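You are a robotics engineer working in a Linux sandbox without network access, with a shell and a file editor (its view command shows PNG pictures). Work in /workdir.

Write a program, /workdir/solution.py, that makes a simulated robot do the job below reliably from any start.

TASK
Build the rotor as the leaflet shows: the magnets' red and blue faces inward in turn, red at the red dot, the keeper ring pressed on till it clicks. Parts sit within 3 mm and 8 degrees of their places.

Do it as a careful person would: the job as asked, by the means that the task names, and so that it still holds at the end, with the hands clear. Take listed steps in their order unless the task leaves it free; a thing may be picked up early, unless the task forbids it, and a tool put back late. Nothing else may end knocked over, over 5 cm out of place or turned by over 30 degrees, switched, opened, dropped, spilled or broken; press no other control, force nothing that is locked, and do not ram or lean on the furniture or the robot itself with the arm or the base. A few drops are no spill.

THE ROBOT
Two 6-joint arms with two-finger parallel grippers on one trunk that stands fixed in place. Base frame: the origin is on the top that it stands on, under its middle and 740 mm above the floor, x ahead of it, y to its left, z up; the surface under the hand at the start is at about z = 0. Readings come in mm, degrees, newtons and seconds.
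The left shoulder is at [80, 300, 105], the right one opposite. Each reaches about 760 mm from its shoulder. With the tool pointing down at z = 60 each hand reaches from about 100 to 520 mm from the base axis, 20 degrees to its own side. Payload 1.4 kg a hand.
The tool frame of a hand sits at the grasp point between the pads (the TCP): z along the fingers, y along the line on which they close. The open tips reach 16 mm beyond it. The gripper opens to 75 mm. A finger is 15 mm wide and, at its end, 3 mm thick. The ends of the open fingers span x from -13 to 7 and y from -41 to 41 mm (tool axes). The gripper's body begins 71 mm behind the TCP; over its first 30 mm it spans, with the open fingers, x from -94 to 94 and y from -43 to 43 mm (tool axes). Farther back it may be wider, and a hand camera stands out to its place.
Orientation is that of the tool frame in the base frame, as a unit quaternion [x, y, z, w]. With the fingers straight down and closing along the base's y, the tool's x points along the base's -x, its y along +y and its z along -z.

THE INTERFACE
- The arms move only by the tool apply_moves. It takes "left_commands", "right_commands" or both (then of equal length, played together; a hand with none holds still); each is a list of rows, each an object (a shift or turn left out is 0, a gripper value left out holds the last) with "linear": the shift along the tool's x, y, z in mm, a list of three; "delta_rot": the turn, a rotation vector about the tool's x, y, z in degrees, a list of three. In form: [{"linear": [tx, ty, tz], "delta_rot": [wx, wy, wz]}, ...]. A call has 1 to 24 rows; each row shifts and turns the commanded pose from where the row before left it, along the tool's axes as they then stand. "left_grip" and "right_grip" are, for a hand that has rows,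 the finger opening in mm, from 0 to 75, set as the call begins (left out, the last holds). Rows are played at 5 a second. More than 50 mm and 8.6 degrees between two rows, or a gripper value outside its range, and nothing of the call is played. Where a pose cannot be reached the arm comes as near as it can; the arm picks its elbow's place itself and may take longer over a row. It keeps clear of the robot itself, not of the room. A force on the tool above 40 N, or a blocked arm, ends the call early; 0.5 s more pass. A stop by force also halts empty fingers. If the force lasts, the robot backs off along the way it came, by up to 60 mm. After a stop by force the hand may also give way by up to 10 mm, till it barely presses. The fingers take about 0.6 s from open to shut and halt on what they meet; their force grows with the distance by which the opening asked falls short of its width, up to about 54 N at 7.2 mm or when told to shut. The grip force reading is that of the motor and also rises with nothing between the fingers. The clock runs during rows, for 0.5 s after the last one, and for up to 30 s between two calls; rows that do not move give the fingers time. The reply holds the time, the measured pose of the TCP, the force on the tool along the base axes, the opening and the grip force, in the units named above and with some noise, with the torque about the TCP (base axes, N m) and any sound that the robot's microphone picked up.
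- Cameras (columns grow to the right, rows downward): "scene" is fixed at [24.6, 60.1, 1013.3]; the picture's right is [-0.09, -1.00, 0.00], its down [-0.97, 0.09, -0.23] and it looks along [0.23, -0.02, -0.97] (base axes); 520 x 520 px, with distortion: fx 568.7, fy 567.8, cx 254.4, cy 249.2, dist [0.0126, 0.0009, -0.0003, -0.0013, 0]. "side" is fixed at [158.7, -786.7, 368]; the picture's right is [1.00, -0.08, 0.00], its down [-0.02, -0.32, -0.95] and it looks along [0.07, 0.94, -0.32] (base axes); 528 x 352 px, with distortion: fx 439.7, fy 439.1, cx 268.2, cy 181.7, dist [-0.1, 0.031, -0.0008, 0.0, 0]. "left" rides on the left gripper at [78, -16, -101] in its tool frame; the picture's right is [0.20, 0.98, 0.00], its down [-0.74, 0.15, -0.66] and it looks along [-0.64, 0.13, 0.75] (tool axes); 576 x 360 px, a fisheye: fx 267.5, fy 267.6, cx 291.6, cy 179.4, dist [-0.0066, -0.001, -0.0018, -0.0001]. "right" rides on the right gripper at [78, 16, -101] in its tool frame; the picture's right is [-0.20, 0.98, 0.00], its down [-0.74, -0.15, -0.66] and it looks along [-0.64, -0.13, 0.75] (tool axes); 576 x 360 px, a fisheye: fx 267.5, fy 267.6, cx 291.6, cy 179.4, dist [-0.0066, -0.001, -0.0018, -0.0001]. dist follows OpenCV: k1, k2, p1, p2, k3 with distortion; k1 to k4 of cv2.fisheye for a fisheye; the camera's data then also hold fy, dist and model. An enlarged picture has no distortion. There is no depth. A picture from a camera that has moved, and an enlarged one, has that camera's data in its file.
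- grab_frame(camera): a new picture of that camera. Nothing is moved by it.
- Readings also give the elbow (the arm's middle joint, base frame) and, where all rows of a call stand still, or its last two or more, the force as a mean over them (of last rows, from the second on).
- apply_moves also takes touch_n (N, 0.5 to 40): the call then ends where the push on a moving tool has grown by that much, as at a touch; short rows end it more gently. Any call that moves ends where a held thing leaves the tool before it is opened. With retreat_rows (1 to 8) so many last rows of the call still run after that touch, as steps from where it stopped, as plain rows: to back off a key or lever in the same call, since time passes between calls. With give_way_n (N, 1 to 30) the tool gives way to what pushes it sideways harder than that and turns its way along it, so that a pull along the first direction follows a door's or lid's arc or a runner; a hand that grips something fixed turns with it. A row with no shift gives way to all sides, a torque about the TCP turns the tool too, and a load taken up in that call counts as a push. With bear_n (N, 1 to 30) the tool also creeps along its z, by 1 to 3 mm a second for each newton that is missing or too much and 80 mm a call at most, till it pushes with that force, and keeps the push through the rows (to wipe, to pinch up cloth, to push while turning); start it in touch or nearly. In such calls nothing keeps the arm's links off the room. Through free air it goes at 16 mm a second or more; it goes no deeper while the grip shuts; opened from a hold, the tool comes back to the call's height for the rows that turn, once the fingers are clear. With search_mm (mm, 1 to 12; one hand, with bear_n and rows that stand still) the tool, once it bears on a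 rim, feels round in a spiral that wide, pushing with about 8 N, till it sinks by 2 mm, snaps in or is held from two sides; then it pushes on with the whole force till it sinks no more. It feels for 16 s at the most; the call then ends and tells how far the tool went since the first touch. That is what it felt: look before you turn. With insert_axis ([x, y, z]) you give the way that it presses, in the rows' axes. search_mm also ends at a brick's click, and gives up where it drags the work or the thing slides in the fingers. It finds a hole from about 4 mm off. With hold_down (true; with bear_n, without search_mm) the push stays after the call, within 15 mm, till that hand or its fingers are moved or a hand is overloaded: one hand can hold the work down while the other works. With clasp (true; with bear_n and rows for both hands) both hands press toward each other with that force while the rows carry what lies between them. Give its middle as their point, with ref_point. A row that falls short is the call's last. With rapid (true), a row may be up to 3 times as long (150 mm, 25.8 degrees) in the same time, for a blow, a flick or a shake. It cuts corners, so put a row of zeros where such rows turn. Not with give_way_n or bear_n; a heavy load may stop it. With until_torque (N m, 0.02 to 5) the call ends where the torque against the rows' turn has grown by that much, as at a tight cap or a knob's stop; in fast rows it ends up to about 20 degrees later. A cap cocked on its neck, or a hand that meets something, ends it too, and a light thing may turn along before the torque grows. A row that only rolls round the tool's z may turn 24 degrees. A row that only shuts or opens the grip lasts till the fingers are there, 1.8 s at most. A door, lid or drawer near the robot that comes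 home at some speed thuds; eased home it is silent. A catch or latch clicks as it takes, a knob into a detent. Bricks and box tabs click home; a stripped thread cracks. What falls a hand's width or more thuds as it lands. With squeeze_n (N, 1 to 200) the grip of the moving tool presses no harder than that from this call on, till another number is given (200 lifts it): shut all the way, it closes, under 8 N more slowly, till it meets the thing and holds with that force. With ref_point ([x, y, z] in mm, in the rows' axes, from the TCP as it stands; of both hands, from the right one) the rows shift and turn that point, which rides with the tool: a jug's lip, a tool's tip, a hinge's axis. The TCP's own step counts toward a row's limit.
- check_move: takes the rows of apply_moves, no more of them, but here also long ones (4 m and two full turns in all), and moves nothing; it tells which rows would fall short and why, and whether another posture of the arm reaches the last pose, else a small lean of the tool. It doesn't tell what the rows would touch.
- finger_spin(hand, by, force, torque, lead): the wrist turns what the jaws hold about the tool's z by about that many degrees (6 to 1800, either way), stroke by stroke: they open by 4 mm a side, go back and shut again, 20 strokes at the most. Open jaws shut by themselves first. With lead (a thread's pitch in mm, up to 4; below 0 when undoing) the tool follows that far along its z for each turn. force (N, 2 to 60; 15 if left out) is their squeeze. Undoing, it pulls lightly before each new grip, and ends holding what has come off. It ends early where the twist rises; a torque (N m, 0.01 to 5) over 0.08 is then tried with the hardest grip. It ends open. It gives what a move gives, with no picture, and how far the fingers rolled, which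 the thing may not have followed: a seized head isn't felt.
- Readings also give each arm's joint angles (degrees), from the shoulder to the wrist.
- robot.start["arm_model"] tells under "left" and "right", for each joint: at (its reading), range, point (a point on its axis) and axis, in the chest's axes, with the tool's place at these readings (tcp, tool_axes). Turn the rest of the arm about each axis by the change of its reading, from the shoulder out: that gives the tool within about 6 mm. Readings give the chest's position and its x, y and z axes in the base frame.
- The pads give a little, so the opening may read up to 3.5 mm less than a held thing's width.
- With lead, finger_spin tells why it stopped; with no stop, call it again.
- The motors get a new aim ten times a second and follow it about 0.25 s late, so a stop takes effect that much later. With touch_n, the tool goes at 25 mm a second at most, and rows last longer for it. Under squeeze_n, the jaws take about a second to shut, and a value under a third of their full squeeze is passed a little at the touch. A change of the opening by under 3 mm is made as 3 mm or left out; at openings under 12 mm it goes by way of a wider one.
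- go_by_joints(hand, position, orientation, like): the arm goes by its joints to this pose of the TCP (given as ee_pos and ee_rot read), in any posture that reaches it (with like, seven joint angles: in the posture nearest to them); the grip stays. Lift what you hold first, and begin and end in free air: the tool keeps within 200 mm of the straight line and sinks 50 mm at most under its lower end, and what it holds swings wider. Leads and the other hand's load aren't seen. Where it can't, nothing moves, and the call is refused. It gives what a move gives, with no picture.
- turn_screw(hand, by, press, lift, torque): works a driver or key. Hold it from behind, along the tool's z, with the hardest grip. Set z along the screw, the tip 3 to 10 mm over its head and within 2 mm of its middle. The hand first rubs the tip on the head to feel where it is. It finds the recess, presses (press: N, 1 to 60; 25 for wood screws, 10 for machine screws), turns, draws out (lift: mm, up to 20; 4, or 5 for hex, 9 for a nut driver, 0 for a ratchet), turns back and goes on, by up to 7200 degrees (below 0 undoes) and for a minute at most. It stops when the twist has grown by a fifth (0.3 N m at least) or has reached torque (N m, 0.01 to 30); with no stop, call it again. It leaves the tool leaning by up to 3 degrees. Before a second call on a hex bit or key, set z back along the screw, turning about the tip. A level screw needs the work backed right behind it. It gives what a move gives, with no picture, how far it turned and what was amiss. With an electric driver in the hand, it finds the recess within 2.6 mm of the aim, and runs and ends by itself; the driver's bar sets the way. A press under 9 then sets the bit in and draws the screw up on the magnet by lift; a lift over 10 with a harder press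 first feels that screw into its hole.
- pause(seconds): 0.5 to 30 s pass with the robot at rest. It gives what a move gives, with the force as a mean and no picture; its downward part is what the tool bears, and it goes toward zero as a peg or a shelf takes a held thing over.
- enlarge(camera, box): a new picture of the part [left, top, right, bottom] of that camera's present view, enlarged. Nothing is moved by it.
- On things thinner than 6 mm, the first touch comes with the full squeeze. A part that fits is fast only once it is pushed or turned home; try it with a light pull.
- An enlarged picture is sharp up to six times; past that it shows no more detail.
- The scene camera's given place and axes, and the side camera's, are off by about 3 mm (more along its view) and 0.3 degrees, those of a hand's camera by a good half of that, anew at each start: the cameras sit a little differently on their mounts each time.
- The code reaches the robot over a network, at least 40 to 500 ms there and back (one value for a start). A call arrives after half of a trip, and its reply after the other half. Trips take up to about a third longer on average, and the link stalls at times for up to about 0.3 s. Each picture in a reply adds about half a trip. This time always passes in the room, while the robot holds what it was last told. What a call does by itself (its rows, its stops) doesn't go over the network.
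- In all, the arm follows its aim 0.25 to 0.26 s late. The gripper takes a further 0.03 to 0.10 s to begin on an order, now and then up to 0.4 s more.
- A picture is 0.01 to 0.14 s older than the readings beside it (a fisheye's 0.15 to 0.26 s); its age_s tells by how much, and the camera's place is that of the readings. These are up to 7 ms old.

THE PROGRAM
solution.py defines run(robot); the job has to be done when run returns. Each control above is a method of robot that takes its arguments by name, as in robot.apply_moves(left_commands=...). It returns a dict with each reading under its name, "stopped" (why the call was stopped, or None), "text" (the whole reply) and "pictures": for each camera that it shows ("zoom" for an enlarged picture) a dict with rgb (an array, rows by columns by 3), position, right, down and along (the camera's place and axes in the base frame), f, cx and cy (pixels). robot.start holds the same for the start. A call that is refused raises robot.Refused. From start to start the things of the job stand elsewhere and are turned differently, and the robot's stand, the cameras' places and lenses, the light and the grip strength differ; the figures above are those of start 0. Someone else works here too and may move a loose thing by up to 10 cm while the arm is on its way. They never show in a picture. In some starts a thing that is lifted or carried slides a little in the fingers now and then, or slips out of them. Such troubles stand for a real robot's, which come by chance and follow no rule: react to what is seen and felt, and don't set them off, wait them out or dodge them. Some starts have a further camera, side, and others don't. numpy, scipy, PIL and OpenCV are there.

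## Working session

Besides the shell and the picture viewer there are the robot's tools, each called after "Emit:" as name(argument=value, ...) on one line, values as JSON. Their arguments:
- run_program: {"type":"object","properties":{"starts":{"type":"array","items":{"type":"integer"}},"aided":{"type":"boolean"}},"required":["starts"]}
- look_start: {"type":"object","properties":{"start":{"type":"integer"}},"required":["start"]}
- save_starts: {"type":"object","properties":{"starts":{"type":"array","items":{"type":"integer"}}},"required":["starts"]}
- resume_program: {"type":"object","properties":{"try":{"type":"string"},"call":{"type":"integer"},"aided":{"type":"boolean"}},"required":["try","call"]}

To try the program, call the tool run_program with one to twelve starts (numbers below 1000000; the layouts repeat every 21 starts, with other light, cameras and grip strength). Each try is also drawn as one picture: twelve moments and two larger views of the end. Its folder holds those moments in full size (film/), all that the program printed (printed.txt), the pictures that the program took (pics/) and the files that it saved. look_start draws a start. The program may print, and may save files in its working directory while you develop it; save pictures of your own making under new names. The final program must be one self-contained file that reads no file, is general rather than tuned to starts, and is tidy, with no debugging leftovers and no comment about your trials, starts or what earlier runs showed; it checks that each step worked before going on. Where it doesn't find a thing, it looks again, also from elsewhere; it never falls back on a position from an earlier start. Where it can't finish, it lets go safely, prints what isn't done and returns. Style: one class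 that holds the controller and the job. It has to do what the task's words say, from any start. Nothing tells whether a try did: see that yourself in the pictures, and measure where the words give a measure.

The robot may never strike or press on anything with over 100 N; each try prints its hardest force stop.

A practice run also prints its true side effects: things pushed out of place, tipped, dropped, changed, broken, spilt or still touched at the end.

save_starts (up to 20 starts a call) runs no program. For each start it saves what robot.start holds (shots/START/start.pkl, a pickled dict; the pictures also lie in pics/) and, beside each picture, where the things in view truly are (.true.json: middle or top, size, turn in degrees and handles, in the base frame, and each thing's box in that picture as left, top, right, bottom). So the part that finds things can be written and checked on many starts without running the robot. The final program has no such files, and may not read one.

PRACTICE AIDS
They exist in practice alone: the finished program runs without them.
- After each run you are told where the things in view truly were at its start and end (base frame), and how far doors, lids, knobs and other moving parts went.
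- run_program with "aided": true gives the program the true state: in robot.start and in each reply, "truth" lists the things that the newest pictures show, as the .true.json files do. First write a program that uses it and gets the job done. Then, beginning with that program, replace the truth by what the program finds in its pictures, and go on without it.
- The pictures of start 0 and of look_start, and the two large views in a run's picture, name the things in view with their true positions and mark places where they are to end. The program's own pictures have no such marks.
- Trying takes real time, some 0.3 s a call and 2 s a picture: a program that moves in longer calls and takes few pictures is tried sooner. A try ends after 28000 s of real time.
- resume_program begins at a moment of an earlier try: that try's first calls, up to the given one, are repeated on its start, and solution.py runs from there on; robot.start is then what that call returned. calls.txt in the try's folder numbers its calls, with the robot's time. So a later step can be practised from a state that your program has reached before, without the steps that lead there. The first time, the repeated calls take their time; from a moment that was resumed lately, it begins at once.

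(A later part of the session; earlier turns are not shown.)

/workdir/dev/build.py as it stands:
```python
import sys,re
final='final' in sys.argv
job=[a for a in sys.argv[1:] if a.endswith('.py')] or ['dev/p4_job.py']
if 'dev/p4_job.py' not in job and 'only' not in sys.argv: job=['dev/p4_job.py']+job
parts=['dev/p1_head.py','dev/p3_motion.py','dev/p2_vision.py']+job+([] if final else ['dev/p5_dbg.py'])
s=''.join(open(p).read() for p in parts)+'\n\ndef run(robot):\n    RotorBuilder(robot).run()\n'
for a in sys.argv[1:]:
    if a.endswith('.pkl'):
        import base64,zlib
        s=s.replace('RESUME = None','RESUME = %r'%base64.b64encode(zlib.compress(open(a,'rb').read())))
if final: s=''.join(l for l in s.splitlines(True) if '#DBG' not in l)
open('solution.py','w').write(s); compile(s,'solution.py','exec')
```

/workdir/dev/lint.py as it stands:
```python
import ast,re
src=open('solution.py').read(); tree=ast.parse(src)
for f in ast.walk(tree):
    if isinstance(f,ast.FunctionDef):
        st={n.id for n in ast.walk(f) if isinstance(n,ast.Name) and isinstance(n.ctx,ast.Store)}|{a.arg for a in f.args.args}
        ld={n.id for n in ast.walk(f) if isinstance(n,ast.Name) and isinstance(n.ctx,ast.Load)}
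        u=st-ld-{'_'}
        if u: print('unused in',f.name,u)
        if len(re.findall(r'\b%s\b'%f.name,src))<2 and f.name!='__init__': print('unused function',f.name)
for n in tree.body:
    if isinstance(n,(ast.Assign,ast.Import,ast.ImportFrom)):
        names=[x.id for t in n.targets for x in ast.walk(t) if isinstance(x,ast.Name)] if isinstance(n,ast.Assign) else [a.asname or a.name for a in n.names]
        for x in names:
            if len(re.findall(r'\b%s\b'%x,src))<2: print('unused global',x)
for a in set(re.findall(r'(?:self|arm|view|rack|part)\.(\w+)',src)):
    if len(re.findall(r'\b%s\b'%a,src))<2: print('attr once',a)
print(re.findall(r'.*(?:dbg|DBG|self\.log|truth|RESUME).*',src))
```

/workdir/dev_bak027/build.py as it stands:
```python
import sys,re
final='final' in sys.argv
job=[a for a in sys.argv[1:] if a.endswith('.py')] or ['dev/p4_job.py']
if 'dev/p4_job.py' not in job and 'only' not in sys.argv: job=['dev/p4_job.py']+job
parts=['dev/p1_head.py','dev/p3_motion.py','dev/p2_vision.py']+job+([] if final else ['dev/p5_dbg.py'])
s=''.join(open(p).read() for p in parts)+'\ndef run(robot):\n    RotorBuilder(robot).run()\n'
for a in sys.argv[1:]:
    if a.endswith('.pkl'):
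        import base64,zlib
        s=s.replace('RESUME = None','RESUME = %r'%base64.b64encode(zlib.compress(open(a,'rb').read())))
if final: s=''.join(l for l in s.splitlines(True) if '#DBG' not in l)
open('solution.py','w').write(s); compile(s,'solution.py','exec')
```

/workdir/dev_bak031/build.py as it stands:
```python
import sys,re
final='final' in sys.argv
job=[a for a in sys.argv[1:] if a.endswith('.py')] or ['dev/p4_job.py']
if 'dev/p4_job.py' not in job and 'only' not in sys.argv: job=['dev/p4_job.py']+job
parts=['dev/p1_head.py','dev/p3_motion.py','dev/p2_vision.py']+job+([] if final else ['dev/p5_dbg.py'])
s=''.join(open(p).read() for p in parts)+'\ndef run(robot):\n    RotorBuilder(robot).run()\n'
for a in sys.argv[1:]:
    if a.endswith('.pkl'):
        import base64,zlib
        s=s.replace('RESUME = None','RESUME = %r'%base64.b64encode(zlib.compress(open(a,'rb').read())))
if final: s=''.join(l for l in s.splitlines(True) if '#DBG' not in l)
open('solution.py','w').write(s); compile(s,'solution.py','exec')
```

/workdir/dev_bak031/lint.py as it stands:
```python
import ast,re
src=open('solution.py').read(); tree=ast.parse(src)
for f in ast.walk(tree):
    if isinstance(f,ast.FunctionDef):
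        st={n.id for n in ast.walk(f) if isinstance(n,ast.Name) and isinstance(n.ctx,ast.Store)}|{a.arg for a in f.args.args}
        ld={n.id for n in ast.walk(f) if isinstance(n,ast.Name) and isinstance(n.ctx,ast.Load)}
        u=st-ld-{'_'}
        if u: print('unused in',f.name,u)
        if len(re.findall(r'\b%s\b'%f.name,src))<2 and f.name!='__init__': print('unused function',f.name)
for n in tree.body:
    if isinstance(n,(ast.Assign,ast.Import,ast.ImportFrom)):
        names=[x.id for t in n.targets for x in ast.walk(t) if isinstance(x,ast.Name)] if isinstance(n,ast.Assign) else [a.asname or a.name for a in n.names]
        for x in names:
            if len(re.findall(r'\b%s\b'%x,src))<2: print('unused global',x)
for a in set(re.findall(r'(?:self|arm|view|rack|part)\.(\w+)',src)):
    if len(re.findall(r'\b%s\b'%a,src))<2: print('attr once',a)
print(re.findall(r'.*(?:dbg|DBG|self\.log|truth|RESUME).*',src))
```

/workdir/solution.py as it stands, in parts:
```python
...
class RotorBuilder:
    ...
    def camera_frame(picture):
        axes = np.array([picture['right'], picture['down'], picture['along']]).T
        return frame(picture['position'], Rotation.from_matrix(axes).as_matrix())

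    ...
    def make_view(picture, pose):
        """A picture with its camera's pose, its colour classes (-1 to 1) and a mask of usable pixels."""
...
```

```bash
cd /workdir && sed -n 900,1382p solution.py
```

```text
            ahead = down(yaw)[:, 0] * 0.43 * part.grip
            grip = at_tip(ahead + [part.radius, 0, part.height - part.grip], yaw, lean)
            takes, puts = [], []
            for aside in range(-120, 121, 30):
                take = turned(place, heading(arm.points[0] - place[:3, 3]) + aside)
                cost = self.strain(arm, take @ grip) + self.crowding(carry(take @ grip, TIP))
                takes.append((cost + abs(aside) / 15, take))
            # On the jig the ring's inner finger has to come down at a pocket, between the ribs.
            for bearing in heading(seat[:, 0]) + 36 * np.arange(POLES) - heading(carry(grip, TIP)) * (part is RING):
                aside = abs(wrap(bearing - heading(arm.points[0] - seat[:3, 3])))
                if aside < 100:
                    puts.append((self.strain(arm, turned(seat, bearing) @ grip) + aside / 15, turned(seat, bearing)))
            take, put = min(takes, key=first), min(puts, key=first)
            cost = take[0] + put[0] + lean ** 2 / 10 + norm((arm.points[0] - place[:3, 3])[:2]) / 100
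            options.append((cost, arm, grip, take[1], put[1]))
        return min(options, key=first)[1:]

    def round_edges(self, part, eye):
        return self.steel_edges(eye) if part is RING else self.keeper_edges(eye)

    def see_round(self, arm, part, place):
        """The frame of the part that lies near place. Where it lies flat, it corrects the arm's height and tilt."""
        view, near_jig = self.look(arm), norm((place - self.jig)[:2, 3]) < 150
        if near_jig:
            self.see_jig(arm, view)
        score, start = self.match(view, self.template(part.name), place[:2, 3], 40, [heading(place[:, 0])])
        model = self.ring_edges if part is RING else self.keeper_edges
        seen, quality = self.fit(view, model, start, [5, 5, 4, 0.7, 0.7, 0.01], 4)
        if score > 0.5 and quality > 0.65 and tilt(seen) < 3 and not near_jig:
            self.register(arm, part.name, level(seen, 0), seen)
            return level(seen, 0)
        seen, quality = self.see_propped(view, part, place)
        if quality < 0.5:
            raise Missed(f'the {part.name} is no longer where it was')
        return seen

    def see_propped(self, view, part, place):
        """The frame of a part near place that may rest on something, as after a fall, and the quality of that fit."""
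        slopes = [slope * way for slope in (8, 16, 24, 32) for way in self.circle(1, 0, slope // 2 + 2)]
        guesses = [frame([*place[:2, 3], height], rot(slope) @ level(place)[:3, :3])
                   for slope, height in product([np.zeros(3)] + slopes, range(0, 41, 10))
                   if height > part.radius * np.radians(norm(slope)) - 6]
        return self.seek(view, lambda eye, _: self.round_edges(part, eye), guesses, grid(np.eye(4), [27, 27, 0], 3),
                         [6, 6, 8, 8, 8, 0.01], [place])

    def cover_round(self, view, part, place):
        inner = part.radius - part.wall / 2 - 1
        outer = part.radius + part.wall / 2 + 1
        foot = RING_FLANGE + 1 if part is RING else outer
        section = [[inner, 0, 0], [inner, 0, part.height + 1], [outer, 0, part.height + 1], [foot, 0, 3], [foot, 0, 0]]
        for k in range(24):
            self.cover(view, carry(place, np.vstack([section @ turn(15 * j) for j in (k, k + 1)])))

    def seated(self, part, place):
        off = place[:3, 3] - self.jig[:3, 3]
        return norm(off[:2]) < 2.5 and off[2] < part.seat + 3 and tilt(place) < 3

    def mount(self, part):
        """Finds the ring or the keeper, takes it by its wall and puts it on the jig."""
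        place = self.find(part.name, (350, 0), 520)
        for _ in range(2):
            arm, grip, place, goal = self.plan_round(part, place)
            self.travel(arm, at_height(place @ grip, CLEAR + 8), grip=part.wall + 28)
            place = self.see_round(arm, part, place)
            if self.seated(part, place):
                return
            if tilt(place) < 4:
                break
        above = shifted(grip, UP * (part.grip + 11))
        self.settle(arm, place @ above, 2)
        place = self.see_round(arm, part, place)
        self.settle(arm, place @ above, 1.5)
        held = self.take(arm, part.name, place, grip, part.wall + 0.5)
        self.settle(arm, at_height(level(place) @ inv(held), CLEAR), 4)
        self.lower_round(arm, part, held, goal)
        view = self.look(arm)
        self.see_jig(arm, view)
        seen, quality = self.fit(view, lambda eye: self.round_edges(part, eye), goal, [3, 3, 4, 4, 4, 0.01], 5)
        if not (self.seated(part, seen) and quality > 0.5):
            raise Missed(f'the {part.name} is not seated')

    def lower_round(self, arm, part, held, goal):
        """Carries the held ring or keeper to goal on the jig and lets go of it there."""
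        def see(held):
            view = self.look(arm)
            held = self.see_held(arm, view, lambda eye, _: self.round_edges(part, eye), held,
                                 [2, 2, 2, 3, 3, 0.01], 0.62 if part is RING else 0.75)
            self.cover_round(view, part, self.pose(arm) @ held)
            return held, self.see_jig(arm, view)

        self.travel(arm, at_height(goal @ inv(held), CLEAR), 'jig')
        for _ in range(4):
            held = self.line_up(arm, held, shifted(goal, UP * part.hover), see)
            self.move(arm, shifted(goal, UP * -3) @ inv(held), 3)
            if (self.pose(arm) @ held)[2, 3] - part.seat < 0.33 * part.hover:
                self.ring_on = True
                return self.release(arm, part.wall + 8)
            self.rise(arm, CLEAR - 10, 5)
        raise Missed(f'the {part.name} does not go down on the jig')

    def plan_press(self):
        """Tool frames that put the shut fingers on opposite sides of the keeper, leaning away from each other."""
        options = []
        for bearing in range(50, 131, 10):
            cost, poses = abs(bearing - 90) / 5, {}
            for hand, arm in self.arms.items():
                out, ways = turn(bearing)[:, 0] * arm.side, []
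                for yaw, lean in product((bearing - 90, bearing + 90), (12, 17, 22, 27)):
                    R = rot(np.cross(UP, out) * lean) @ down(yaw)
                    pose = frame(self.jig[:3, 3] + out * PRESS_R + UP * (KEEPER.seat + KEEPER.height) - R @ TIP, R)
                    ways.append((self.strain(arm, pose, 7) + lean, pose))
                extra, poses[hand] = min(ways, key=first)
                cost += extra
            options.append((cost, poses))
        return min(options, key=first)[1]

    def press_keeper(self):
        """Presses the keeper down evenly with both hands, ever harder, till it clicks."""
        poses = self.plan_press()
        for arm in sorted(self.arms.values(), key=lambda arm: arm.parked):
            pose = poses[arm.name]
            self.travel(arm, at_height(pose, CLEAR), 'jig', 0, alone=False)
            self.line_up(arm, inv(pose) @ self.jig, shifted(self.jig, UP * 7), lambda held: (held, self.see_jig(arm)))
        self.play({hand: self.route(arm, poses[hand], 4)[-2:] for hand, arm in self.arms.items()})
        for force in (5, 8, 11, 14, 17):
            pressed = self.play({hand: [arm.aim] * 15 for hand, arm in self.arms.items()}, bear_n=force)
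            lowest = min(tip_height(self.pose(arm)) for arm in self.arms.values())
            if self.clicked or not pressed or lowest < KEEPER.seat + 5:
                break
        for _ in range(5):
            if min(tip_height(self.pose(arm)) for arm in self.arms.values()) < 56:
                self.play({hand: [shifted(arm.aim, arm.aim[:3, 2] * -5 * k) for k in (1, 2, 3)]
                           for hand, arm in self.arms.items()})
        for arm in self.arms.values():
            self.rise(arm, CLEAR)

    def fit_keeper(self):
        self.clicked = False
        self.mount(KEEPER)
        if not self.clicked:
            self.press_keeper()
        if not self.clicked:
            raise Missed('the keeper has not clicked')

    # ------------------------------------------------------------------ the magnets

    def pocket_frame(self, pocket, outward=0.0, aside=0.0):
        """Where the magnet of that pocket belongs: red face inward at the dot and at every second one."""
        return self.jig @ frame(turn(36 * pocket) @ [POCKET_R + outward, aside, PLATE_TOP + MAGNET_HALF[2]],
                                turn(36 * pocket + (0 if pocket % 2 else 180)))

    def plan_magnets(self):
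        """Gives each pocket a magnet, an arm and a grip with which both ends of the way are in reach."""
        for rack in self.racks:
            if len(rack.magnets) < len(SLOTS):
                self.count_magnets(rack)
        sources = [(rack, slot, red) for rack in self.racks for slot, red in rack.magnets.items()]
        if len(sources) < POLES:
            raise Missed('a magnet is missing from the racks')
        grips = [(arm, lean, at_tip(UP * (MAGNET_HALF[2] - MAGNET_GRIP), yaw, lean))
                 for arm, yaw, lean in product(self.arms.values(), (90, -90), LEANS)]

        def strains(places):
            return np.array([[self.strain(arm, place @ grip) for arm, _, grip in grips] for place in places])

        cost = (strains(map(self.pocket_frame, ORDER))[:, None] + [lean ** 2 / 20 for _, lean, _ in grips]
                + strains(rack.place @ self.slot_frame(slot, red) for rack, slot, red in sources))
        for i, j in zip(*linear_sum_assignment(cost.min(2))):
            arm, _, grip = grips[cost[i, j].argmin()]
            self.plan[ORDER[i]] = (arm, grip, *sources[j])

    def take_magnet(self, arm, grip, rack, slot):
        place = rack.place @ self.slot_frame(slot, rack.magnets[slot])
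        self.travel(arm, at_height(place @ grip, CLEAR), rack.name, 24)
        self.see_rack(arm, rack)
        self.settle(arm, at_height(place @ grip, 45), 2)
        if not self.see_rack(arm, rack):
            raise Missed('the rack is not seen from the hand')
        self.settle(arm, at_height(place @ grip, 42), 1.0)
        del rack.magnets[slot]
        return self.take(arm, rack.name, place, grip, 2 * MAGNET_HALF[0])

    @staticmethod
    def between_pads(held):
        """The held magnet's frame once the pads have centred and squared it."""
        swing = np.cross(held[:3, 0], [0, np.sign(held[1, 0]), 0])
        return frame(held[:3, 3] * [1, 0, 1], rot(np.degrees(swing)) @ held[:3, :3])

    def held_magnet_edges(self, eye, held):
        """The edges of a held magnet that the fingers leave in sight."""
        edges = self.magnet_edges(eye, creases=True)
        points, camera = carry(held, edges[:, :3]), carry(held, eye)
        at_fingers = points + (camera - points) * (7 - points[:, :1]) / (camera[0] - points[:, :1])
        return edges[(points[:, 0] > 7) | (at_fingers[:, 2] > TIP[2] + 1)]

    def see_magnet(self, arm, place):
        """Whether the top of a magnet is seen that stands at place, that way round."""
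        def top_edges(eye):
            edges = self.magnet_edges(eye)
            return edges[edges[:, 2] > MAGNET_HALF[2] - 5]

        view = self.look(arm, carry(place, self.circle(32, 20, 6)))
        edges = top_edges(carry(inv(place), view.pose[:3, 3]))
        _, start = self.search(view, edges, place, grid(place, [2.4, 1.5, 0], 0.3))
        _, quality = self.fit(view, top_edges, start, [0.5, 0.5, 1, 1, 1, 1.5], 1.5)
        return quality > 0.7

    def insert_magnet(self, arm, held, pocket):
        """Lowers the held magnet a little inside the ring's rim, then outward into the pocket, and lets go."""
        def see(held):
            outline = np.vstack([self.circle(20, z, 6) for z in (-18, 18)])
            close = self.look(arm, carry(self.pose(arm) @ held, outline), masked=False)
            held = self.see_held(arm, close, self.held_magnet_edges, held, [0.5, 1, 2, 4, 1, 1], 0.8, 5)
            return held, see_jig(held)

        def see_jig(held):
            view = self.look(arm)
            self.cover(view, carry(self.pose(arm) @ held, CORNERS * (MAGNET_HALF + 1)))
            return self.see_jig(arm, view)

        def proud():
            return (self.pose(arm) @ held)[2, 3] - goal[2, 3]

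        goal = self.pocket_frame(pocket)
        self.travel(arm, at_height(goal @ inv(held), CLEAR), 'jig')
        for aside in (0, 0, 2, -2, 0, 3, -3):
            entry, goal = self.pocket_frame(pocket, -1.8, aside), self.pocket_frame(pocket, 0, aside)
            held = self.line_up(arm, held, shifted(entry, UP * 35), see)
            self.move(arm, shifted(entry, UP * 25) @ inv(held), 4)
            if proud() < 28.5:
                self.move(arm, shifted(goal, UP * 19) @ inv(held), 4)
            for push, most in ((0, 23), (3, 15)):
                if proud() > most:
                    break
                self.move(arm, at_height(goal @ inv(held), RING_TOP - push), 3)
                see_jig(held)
                if proud() < 9.5 or tip_height(self.pose(arm)) < RING_TOP + 2.4 + 0.2 * push:
                    return self.release(arm, 14)
            self.move(arm, shifted(self.pose(arm), UP * (37 - proud())), 5)
        raise Missed('a magnet does not go into its pocket')

    def check_pocket(self, arm, pocket):
        """Looks at the pocket from two heights, and notes it as filled if its magnet is seen at its seat."""
        self.filled.add(pocket)
        for width, height in ((30, CLEAR), (50, CLEAR + 25)):
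            self.rise(arm, height)
            self.set_grip(arm, width, 2)
            self.see_jig(arm)
            if self.see_magnet(arm, self.pocket_frame(pocket)):
                return True
        self.filled.remove(pocket)
        return False

    def check_slot(self, arm, grip, rack, slot, red):
        """Looks at the slot, and notes its magnet if that has slipped back into it."""
        self.travel(arm, at_height(rack.place @ self.slot_frame(slot, red) @ grip, CLEAR - 12), rack.name, 30)
        self.see_rack(arm, rack)
        if self.see_magnet(arm, rack.place @ self.slot_frame(slot, red)):
            rack.magnets[slot] = red

    def fit_magnet(self, pocket):
        """Fills the pocket with its magnet, from the rack or from wherever an earlier attempt has left it."""
        arm, grip, rack, slot, red = self.plan[pocket]
        if slot not in rack.magnets:
            self.check_slot(arm, grip, rack, slot, red)
        if slot in rack.magnets:
            held = self.take_magnet(arm, grip, rack, slot)
        else:
            self.travel(arm, at_height(self.pocket_frame(pocket) @ grip, CLEAR), 'jig', 30)
            if self.check_pocket(arm, pocket):
                return
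            held = self.take_stray(arm, grip)
        self.insert_magnet(arm, self.between_pads(held), pocket)
        if not self.check_pocket(arm, pocket):
            raise Missed('a magnet is not seated in its pocket')

    # ------------------------------------------------------------------ a fallen magnet

    def ground(self, points, margin=0.0):
        """How high the work on the table stands under each of the points, or within margin of it."""
        radius = norm((points - self.jig[:3, 3])[:, :2], axis=1)
        heights = [np.select([radius < HUB_R - margin, radius < RING_OUT + margin], [HUB_TOP, RING_TOP])]
        boxes = [(self.jig, PLATE_HALF, PLATE_TOP), (self.keeper, KEEPER_OUT, KEEPER_HEIGHT)]
        for rack in self.racks:
            boxes += [(rack.place, RACK_HALF, RACK_THICK), (rack.place, (6, SLOTS[-1] + 15), SLOT_Z)]
            boxes += [(rack.place @ self.slot_frame(slot, 1), MAGNET_HALF[:2], SLOT_Z + MAGNET_HALF[2])
                      for slot in rack.magnets]
        for place, half, height in boxes:
            heights.append(height * np.all(abs(carry(inv(place), points)[:, :2]) - margin < half, axis=1))
        return np.max(heights, axis=0)

    def lowest(self, tool, width):
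        """How low the fingertips get under that frame, opened for a thing of that width, before they meet the work."""
        fingers = np.array(self.gripper_bodies(width + PLAY)[:6])
        points = carry(tool, np.linspace(fingers[:, :4], fingers[:, 4:], 6).reshape(-1, 3))
        return tip_height(tool) + (self.ground(points, 2) - points[:, 2]).max()

    def awkward(self, arm, margin, *poses):
        """A cost for the tool at these frames straining the arm, or coming within margin of the work."""
        rear = list(product((-94, -70), np.linspace(-43, 43, 5), (-71, -101)))
        bulk = np.vstack(self.gripper_bodies(40) + [rear, arm.mount[:3, 3] + 22 * CORNERS])
        points = np.vstack([carry(pose, bulk) for pose in poses])
        ground = self.ground(points, margin)
        if np.any((ground > 0) & (ground > points[:, 2] - margin / 2)):
            return np.inf
        return sum(self.strain(arm, pose, 7 + margin / 4) for pose in poses)

    def cover_known(self, view, margin=2.5):
        """Masks out the red dot and the magnets in racks and pockets."""
        self.cover(view, carry(self.jig, self.circle(DOT_R + margin, HUB_TOP, 12) + [DOT_AT, 0, 0]))
        places = [rack.place @ self.slot_frame(slot, 1) for rack in self.racks for slot in rack.magnets]
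        for place in places + [self.pocket_frame(pocket) for pocket in self.filled]:
            self.cover(view, carry(place, CORNERS * (MAGNET_HALF + margin)))

    def find_stray(self):
        """Roughly where the fallen magnet lies, and spots of bare table to work on."""
        spots = grid(np.eye(4), [160, 420, 0], 2) + self.jig[:3, 3] - [30, 0, 0]
        heights = np.minimum(self.ground(spots) + 10, 32)[:, None]
        bare = np.all(spots % 36 < 2, axis=1) & (norm(spots, axis=1) > 220)
        for count, (view, _) in enumerate(self.views('magnet')):
            self.cover_known(view, 10 if count else 2.5)
            uv = self.pixels(view, spots + UP * heights)
            if not count:
                bare &= self.sample(cv2.blur((view.classes @ GREEN > 0) * view.clear, (45, 45)), uv) > 0.9
            # Red, blue and the purple of a magnet seen edge-on all lack green.
            rgb = cv2.GaussianBlur(view.rgb, (0, 0), 0.7)
            paint = rgb @ [1, -2, 1] > 0.21 * (rgb.mean(2) + 30)
            share = self.sample(cv2.GaussianBlur(paint * view.clear, (0, 0), 3), uv)
            if share.max() > (0.6 if count else 0.13):
                return spots[share.argmax()], spots[bare]
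        raise Missed('a fallen magnet is not seen')

    def stray_edges(self, eye, place):
        """The edges of a fallen magnet, less those that are hidden if it sticks in a slot."""
        edges = self.magnet_edges(eye)
        if self.ground(place[None, :3, 3])[0] != SLOT_Z or abs(place[2, 0]) > 0.3 or place[2, 3] < SLOT_Z - 5:
            return edges
        return edges[carry(place, edges[:, :3])[:, 2] > SLOT_Z]

    def see_stray(self, arm, guesses):
        """The fallen magnet's frame and the quality of that fit. An axis that is nearly upright is taken to be so."""
        view = self.look(arm, guesses[0][:3, 3] + 30 * CORNERS)
        self.cover_known(view)
        seen, quality = self.seek(view, self.stray_edges, guesses, grid(np.eye(4), [16, 16, 0], 2), [4, 4, 4, 9, 9, 9])
        axis = seen[:3, abs(seen[2, :3]).argmax()]
        if abs(axis[2]) > 0.97:
            seen[:3, :3] = rot(np.degrees(np.cross(axis, UP * np.sign(axis[2])))) @ seen[:3, :3]
        return seen, quality

    def examine_stray(self, arm, spot):
        """The frame of the magnet that lies near spot. In the open it lies square, and corrects the arm's height."""
        floor, in_open = min(self.ground(spot[None])[0], HUB_TOP), not self.ground(spot[None], 25)[0]
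        pitches = [(0, 24), (90, 360), (-90, 360)] + ([] if in_open else [(32, 36), (-32, 36), (62, 45), (-62, 45)])
        attitudes = [turn(yaw) @ rot([0, pitch, 0]) @ rot([swing, 0, 0]) for pitch, step in pitches
                     for yaw, swing in product(range(0, 360, step), range(0, 180, 90 if in_open and not pitch else 15))]
        guesses = [frame(spot + UP * (floor + abs(R[2]) @ MAGNET_HALF), R) for R in attitudes]
        slots = [(rack, rack.place @ self.slot_frame(slot, red))
                 for rack, slot, red in product(self.racks, SLOTS, (1, -1)) if slot not in rack.magnets]
        slots = [(rack, place) for rack, place in slots if norm((place[:3, 3] - spot)[:2]) < 25]
        guesses += [place @ frame(UP * lift, rot([swing, 0, 0]))
                    for (_, place), lift, swing in product(slots, (0, 4, 9), range(0, 180, 10))]
        seen, quality = None, 0.45
        for aside in (0, 60, -60):
            self.gaze(arm, spot + UP * CLEAR, aside)
            if slots:
                self.see_rack(arm, slots[0][0])
            seen, quality = max((seen, quality), self.see_stray(arm, guesses), key=itemgetter(1))
            if quality > 0.75:
                break
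        if seen is None:
            raise Missed('a fallen magnet is not made out')
        place = shifted(seen, UP * in_open * (abs(seen[2, :3]) @ MAGNET_HALF - seen[2, 3]))
        self.register(arm, 'magnet', place, seen)
        return place

    @staticmethod
    def slant_grip(place):
        """The tool's frame that takes a flat magnet by its edges, at the end that is to become its top."""
        return at_height(at_tip(carry(place, UP * 8), heading(place[:, 2]), SLANT), place[2, 3] - MAGNET_HALF[0] - 2)

    def free_grip(self, arm, place):
        """The tool's frame that gets the best hold on a magnet in any attitude, and the axis on which it closes."""
        corners, options = carry(place, CORNERS * MAGNET_HALF), []
        low, top = corners[:, 2].min(), corners[:, 2].max()
        spot = 0.3 * place[:3, 3] + 0.7 * corners[corners[:, 2] > top - 6].mean(0)
        for axis, sense, lean, along in product(range(3), (1, -1), LEANS, (0, 6, -6)):
            across = place[:3, axis] * sense
            tool = at_tip(spot + np.cross(across, UP) * along, heading(across) - 90, lean)
            lowest = self.lowest(tool, 2 * MAGNET_HALF[axis])
            tool = at_height(tool, max(top - 9, low - 2, lowest - 2))
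            cost = 100 * across[2] ** 2 + 15 * max(0, lowest + 5 - top) + abs(lean) / 3 + abs(along) + 3 * (axis != 1)
            repeats = sum(tool[:3, 0] @ fumble[:3, 0] > 0.7 for fumble in self.fumbles)
            options.append((cost + self.strain(arm, tool) + 40 * repeats, tool, axis))
        return min(options, key=first)[1:]

    def plan_stray(self, arm, place, grip, spots):
        """The next step for the fallen magnet: the tool's frames that take it and set it down, and the width taken.
        Upright, it is taken for good; flat and in the open, it is stood up; else it is laid in the open."""
        sizes = 2 * MAGNET_HALF
        spots = sorted(spots, key=lambda spot: norm(spot - place[:3, 3]))
        benches = [frame(spot, turn(yaw)) for spot, yaw in product(spots, range(0, 360, 45))
                   if 220 < norm((spot - arm.points[0])[:2]) < 380]
        if not benches:
            raise Missed('there is no bare table to stand a fallen magnet on')
        for end in (place, place @ frame(np.zeros(3), rot([180, 0, 0]))):
            tool = end @ grip
            if end[2, 2] > 0.99 and self.lowest(tool, sizes[0]) < tip_height(tool) and self.strain(arm, tool) < 30:
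                return tool, None, sizes[0]
            tool = self.slant_grip(end)
            if abs(end[2, 0]) > 0.99 and self.awkward(arm, 10, tool) < 50:
                stands = [shifted(bench, UP * (MAGNET_HALF[2] - 3)) for bench in benches]
                stand = min(stands, key=lambda T: self.awkward(arm, 24, T @ inv(end) @ tool, T @ grip))
                return tool, stand @ inv(end) @ tool, sizes[1]
        tool, axis = self.free_grip(arm, place)
        foot = min(place[2, 3] - abs(place[2, :3]) @ MAGNET_HALF, tip_height(tool) + 2)
        base = frame([*place[:2, 3], foot], turn(heading(place[:, 2])))
        # Held by its faces, it is set down askew, so that it falls flat.
        askew = frame(np.zeros(3), rot(base[:3, :3].T @ tool[:3, 0] * 25 * (axis == 0)))
        flat = frame(UP * MAGNET_HALF[0], rot([0, 90, 0]))
        puts = [(bench @ askew @ inv(base) @ tool, self.slant_grip(bench @ flat)) for bench in benches]
        return tool, min(puts, key=lambda poses: self.awkward(arm, 24, *poses))[0], sizes[axis]

    def take_stray(self, arm, grip):
        """Brings a fallen magnet upright, step by step, and takes it. Gives its frame in the tool."""
        self.keeper = self.find(KEEPER.name, (350, 0), 520)
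        for _ in range(6):
            spot, spots = self.find_stray()
            place = self.examine_stray(arm, spot)
            tool, put, width = self.plan_stray(arm, place, grip, spots)
            top = place[2, 3] + abs(place[2, :3]) @ MAGNET_HALF
            above = at_height(tool, max(top, self.lowest(tool, width)) + 12)
            self.fumbles.append(tool)
            self.travel(arm, at_height(tool, CLEAR), 'magnet', width + PLAY)
            self.settle(arm, above, 2)
            seen, quality = self.see_stray(arm, [place])
            if quality > 0.5:
                self.register(arm, 'magnet', place, frame(seen[:3, 3], place[:3, :3]))
            self.settle(arm, above, 1.2)
            held = self.take(arm, 'magnet', place, inv(place) @ tool, width)
            self.fumbles.clear()
            if put is None:
                return held @ frame(np.zeros(3), rot([0 if place[2, 2] > 0 else 180, 0, 0]))
            self.travel(arm, at_height(put, CLEAR))
            self.settle(arm, shifted(put, UP * 14), 2)
            self.move(arm, put, 3)
            self.release(arm, width + PLAY)
        raise Missed('a fallen magnet is not brought upright')

    # ------------------------------------------------------------------ the job

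    def persist(self, step, *arguments):
        """Does a step; after a miss lets go and does it again."""
        for _ in range(6):
            try:
                return step(*arguments)
            except (Missed, self.robot.Refused) as miss:
                reason = str(miss)
                self.let_go()
        raise Missed(reason)

    def run(self):
        try:
            for arm in self.arms.values():
                self.calibrate_camera(arm)
            self.persist(self.find_jig)
            for side in (1, -1):
                self.persist(self.find_rack, side)
            for hand in ('right', 'left'):
                self.persist(self.meet_jig, self.arms[hand])
            self.persist(self.mount, RING)
            self.ring_on = True
            self.persist(self.plan_magnets)
            for pocket in ORDER:
                self.persist(self.fit_magnet, pocket)
            self.persist(self.fit_keeper)
            print('The rotor is built.')
        except Missed as reason:
            print(f'Not done, with {len(self.filled)} of {POLES} magnets seated and the keeper not fast: {reason}.')
        self.park(*self.arms.values())


def run(robot):
    RotorBuilder(robot).run()
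```

```bash
cd /workdir && python3 - <<'E'
s=open('dev/build.py').read()
s=s.replace("open('solution.py','w')","""if final:
    s=s.replace('\\n\\n\\n    # ---','\\n\\n    # ---')
    s=s.replace('        view = self.make_view(picture, self.camera_frame(picture))\\n        return view\\n','        return self.make_view(picture, self.camera_frame(picture))\\n')
open('solution.py','w')""")
open('dev/build.py','w').write(s)
E
cp solution.py /tmp/before.py; python3 dev/build.py final && python3 dev/lint.py; awk 'length>120' solution.py; diff /tmp/before.py solution.py; cp solution.py final_033.py; grep -n "open(\|DBG\|truth\|imwrite\|pickle" solution.py; md5sum solution.py
```

```text
[]
364,365c364
<         view = self.make_view(picture, self.camera_frame(picture))
<         return view
---
>         return self.make_view(picture, self.camera_frame(picture))
390d388
< 
708d705
< 
127540e762d46b3f75f112e03295a91e  solution.py
```

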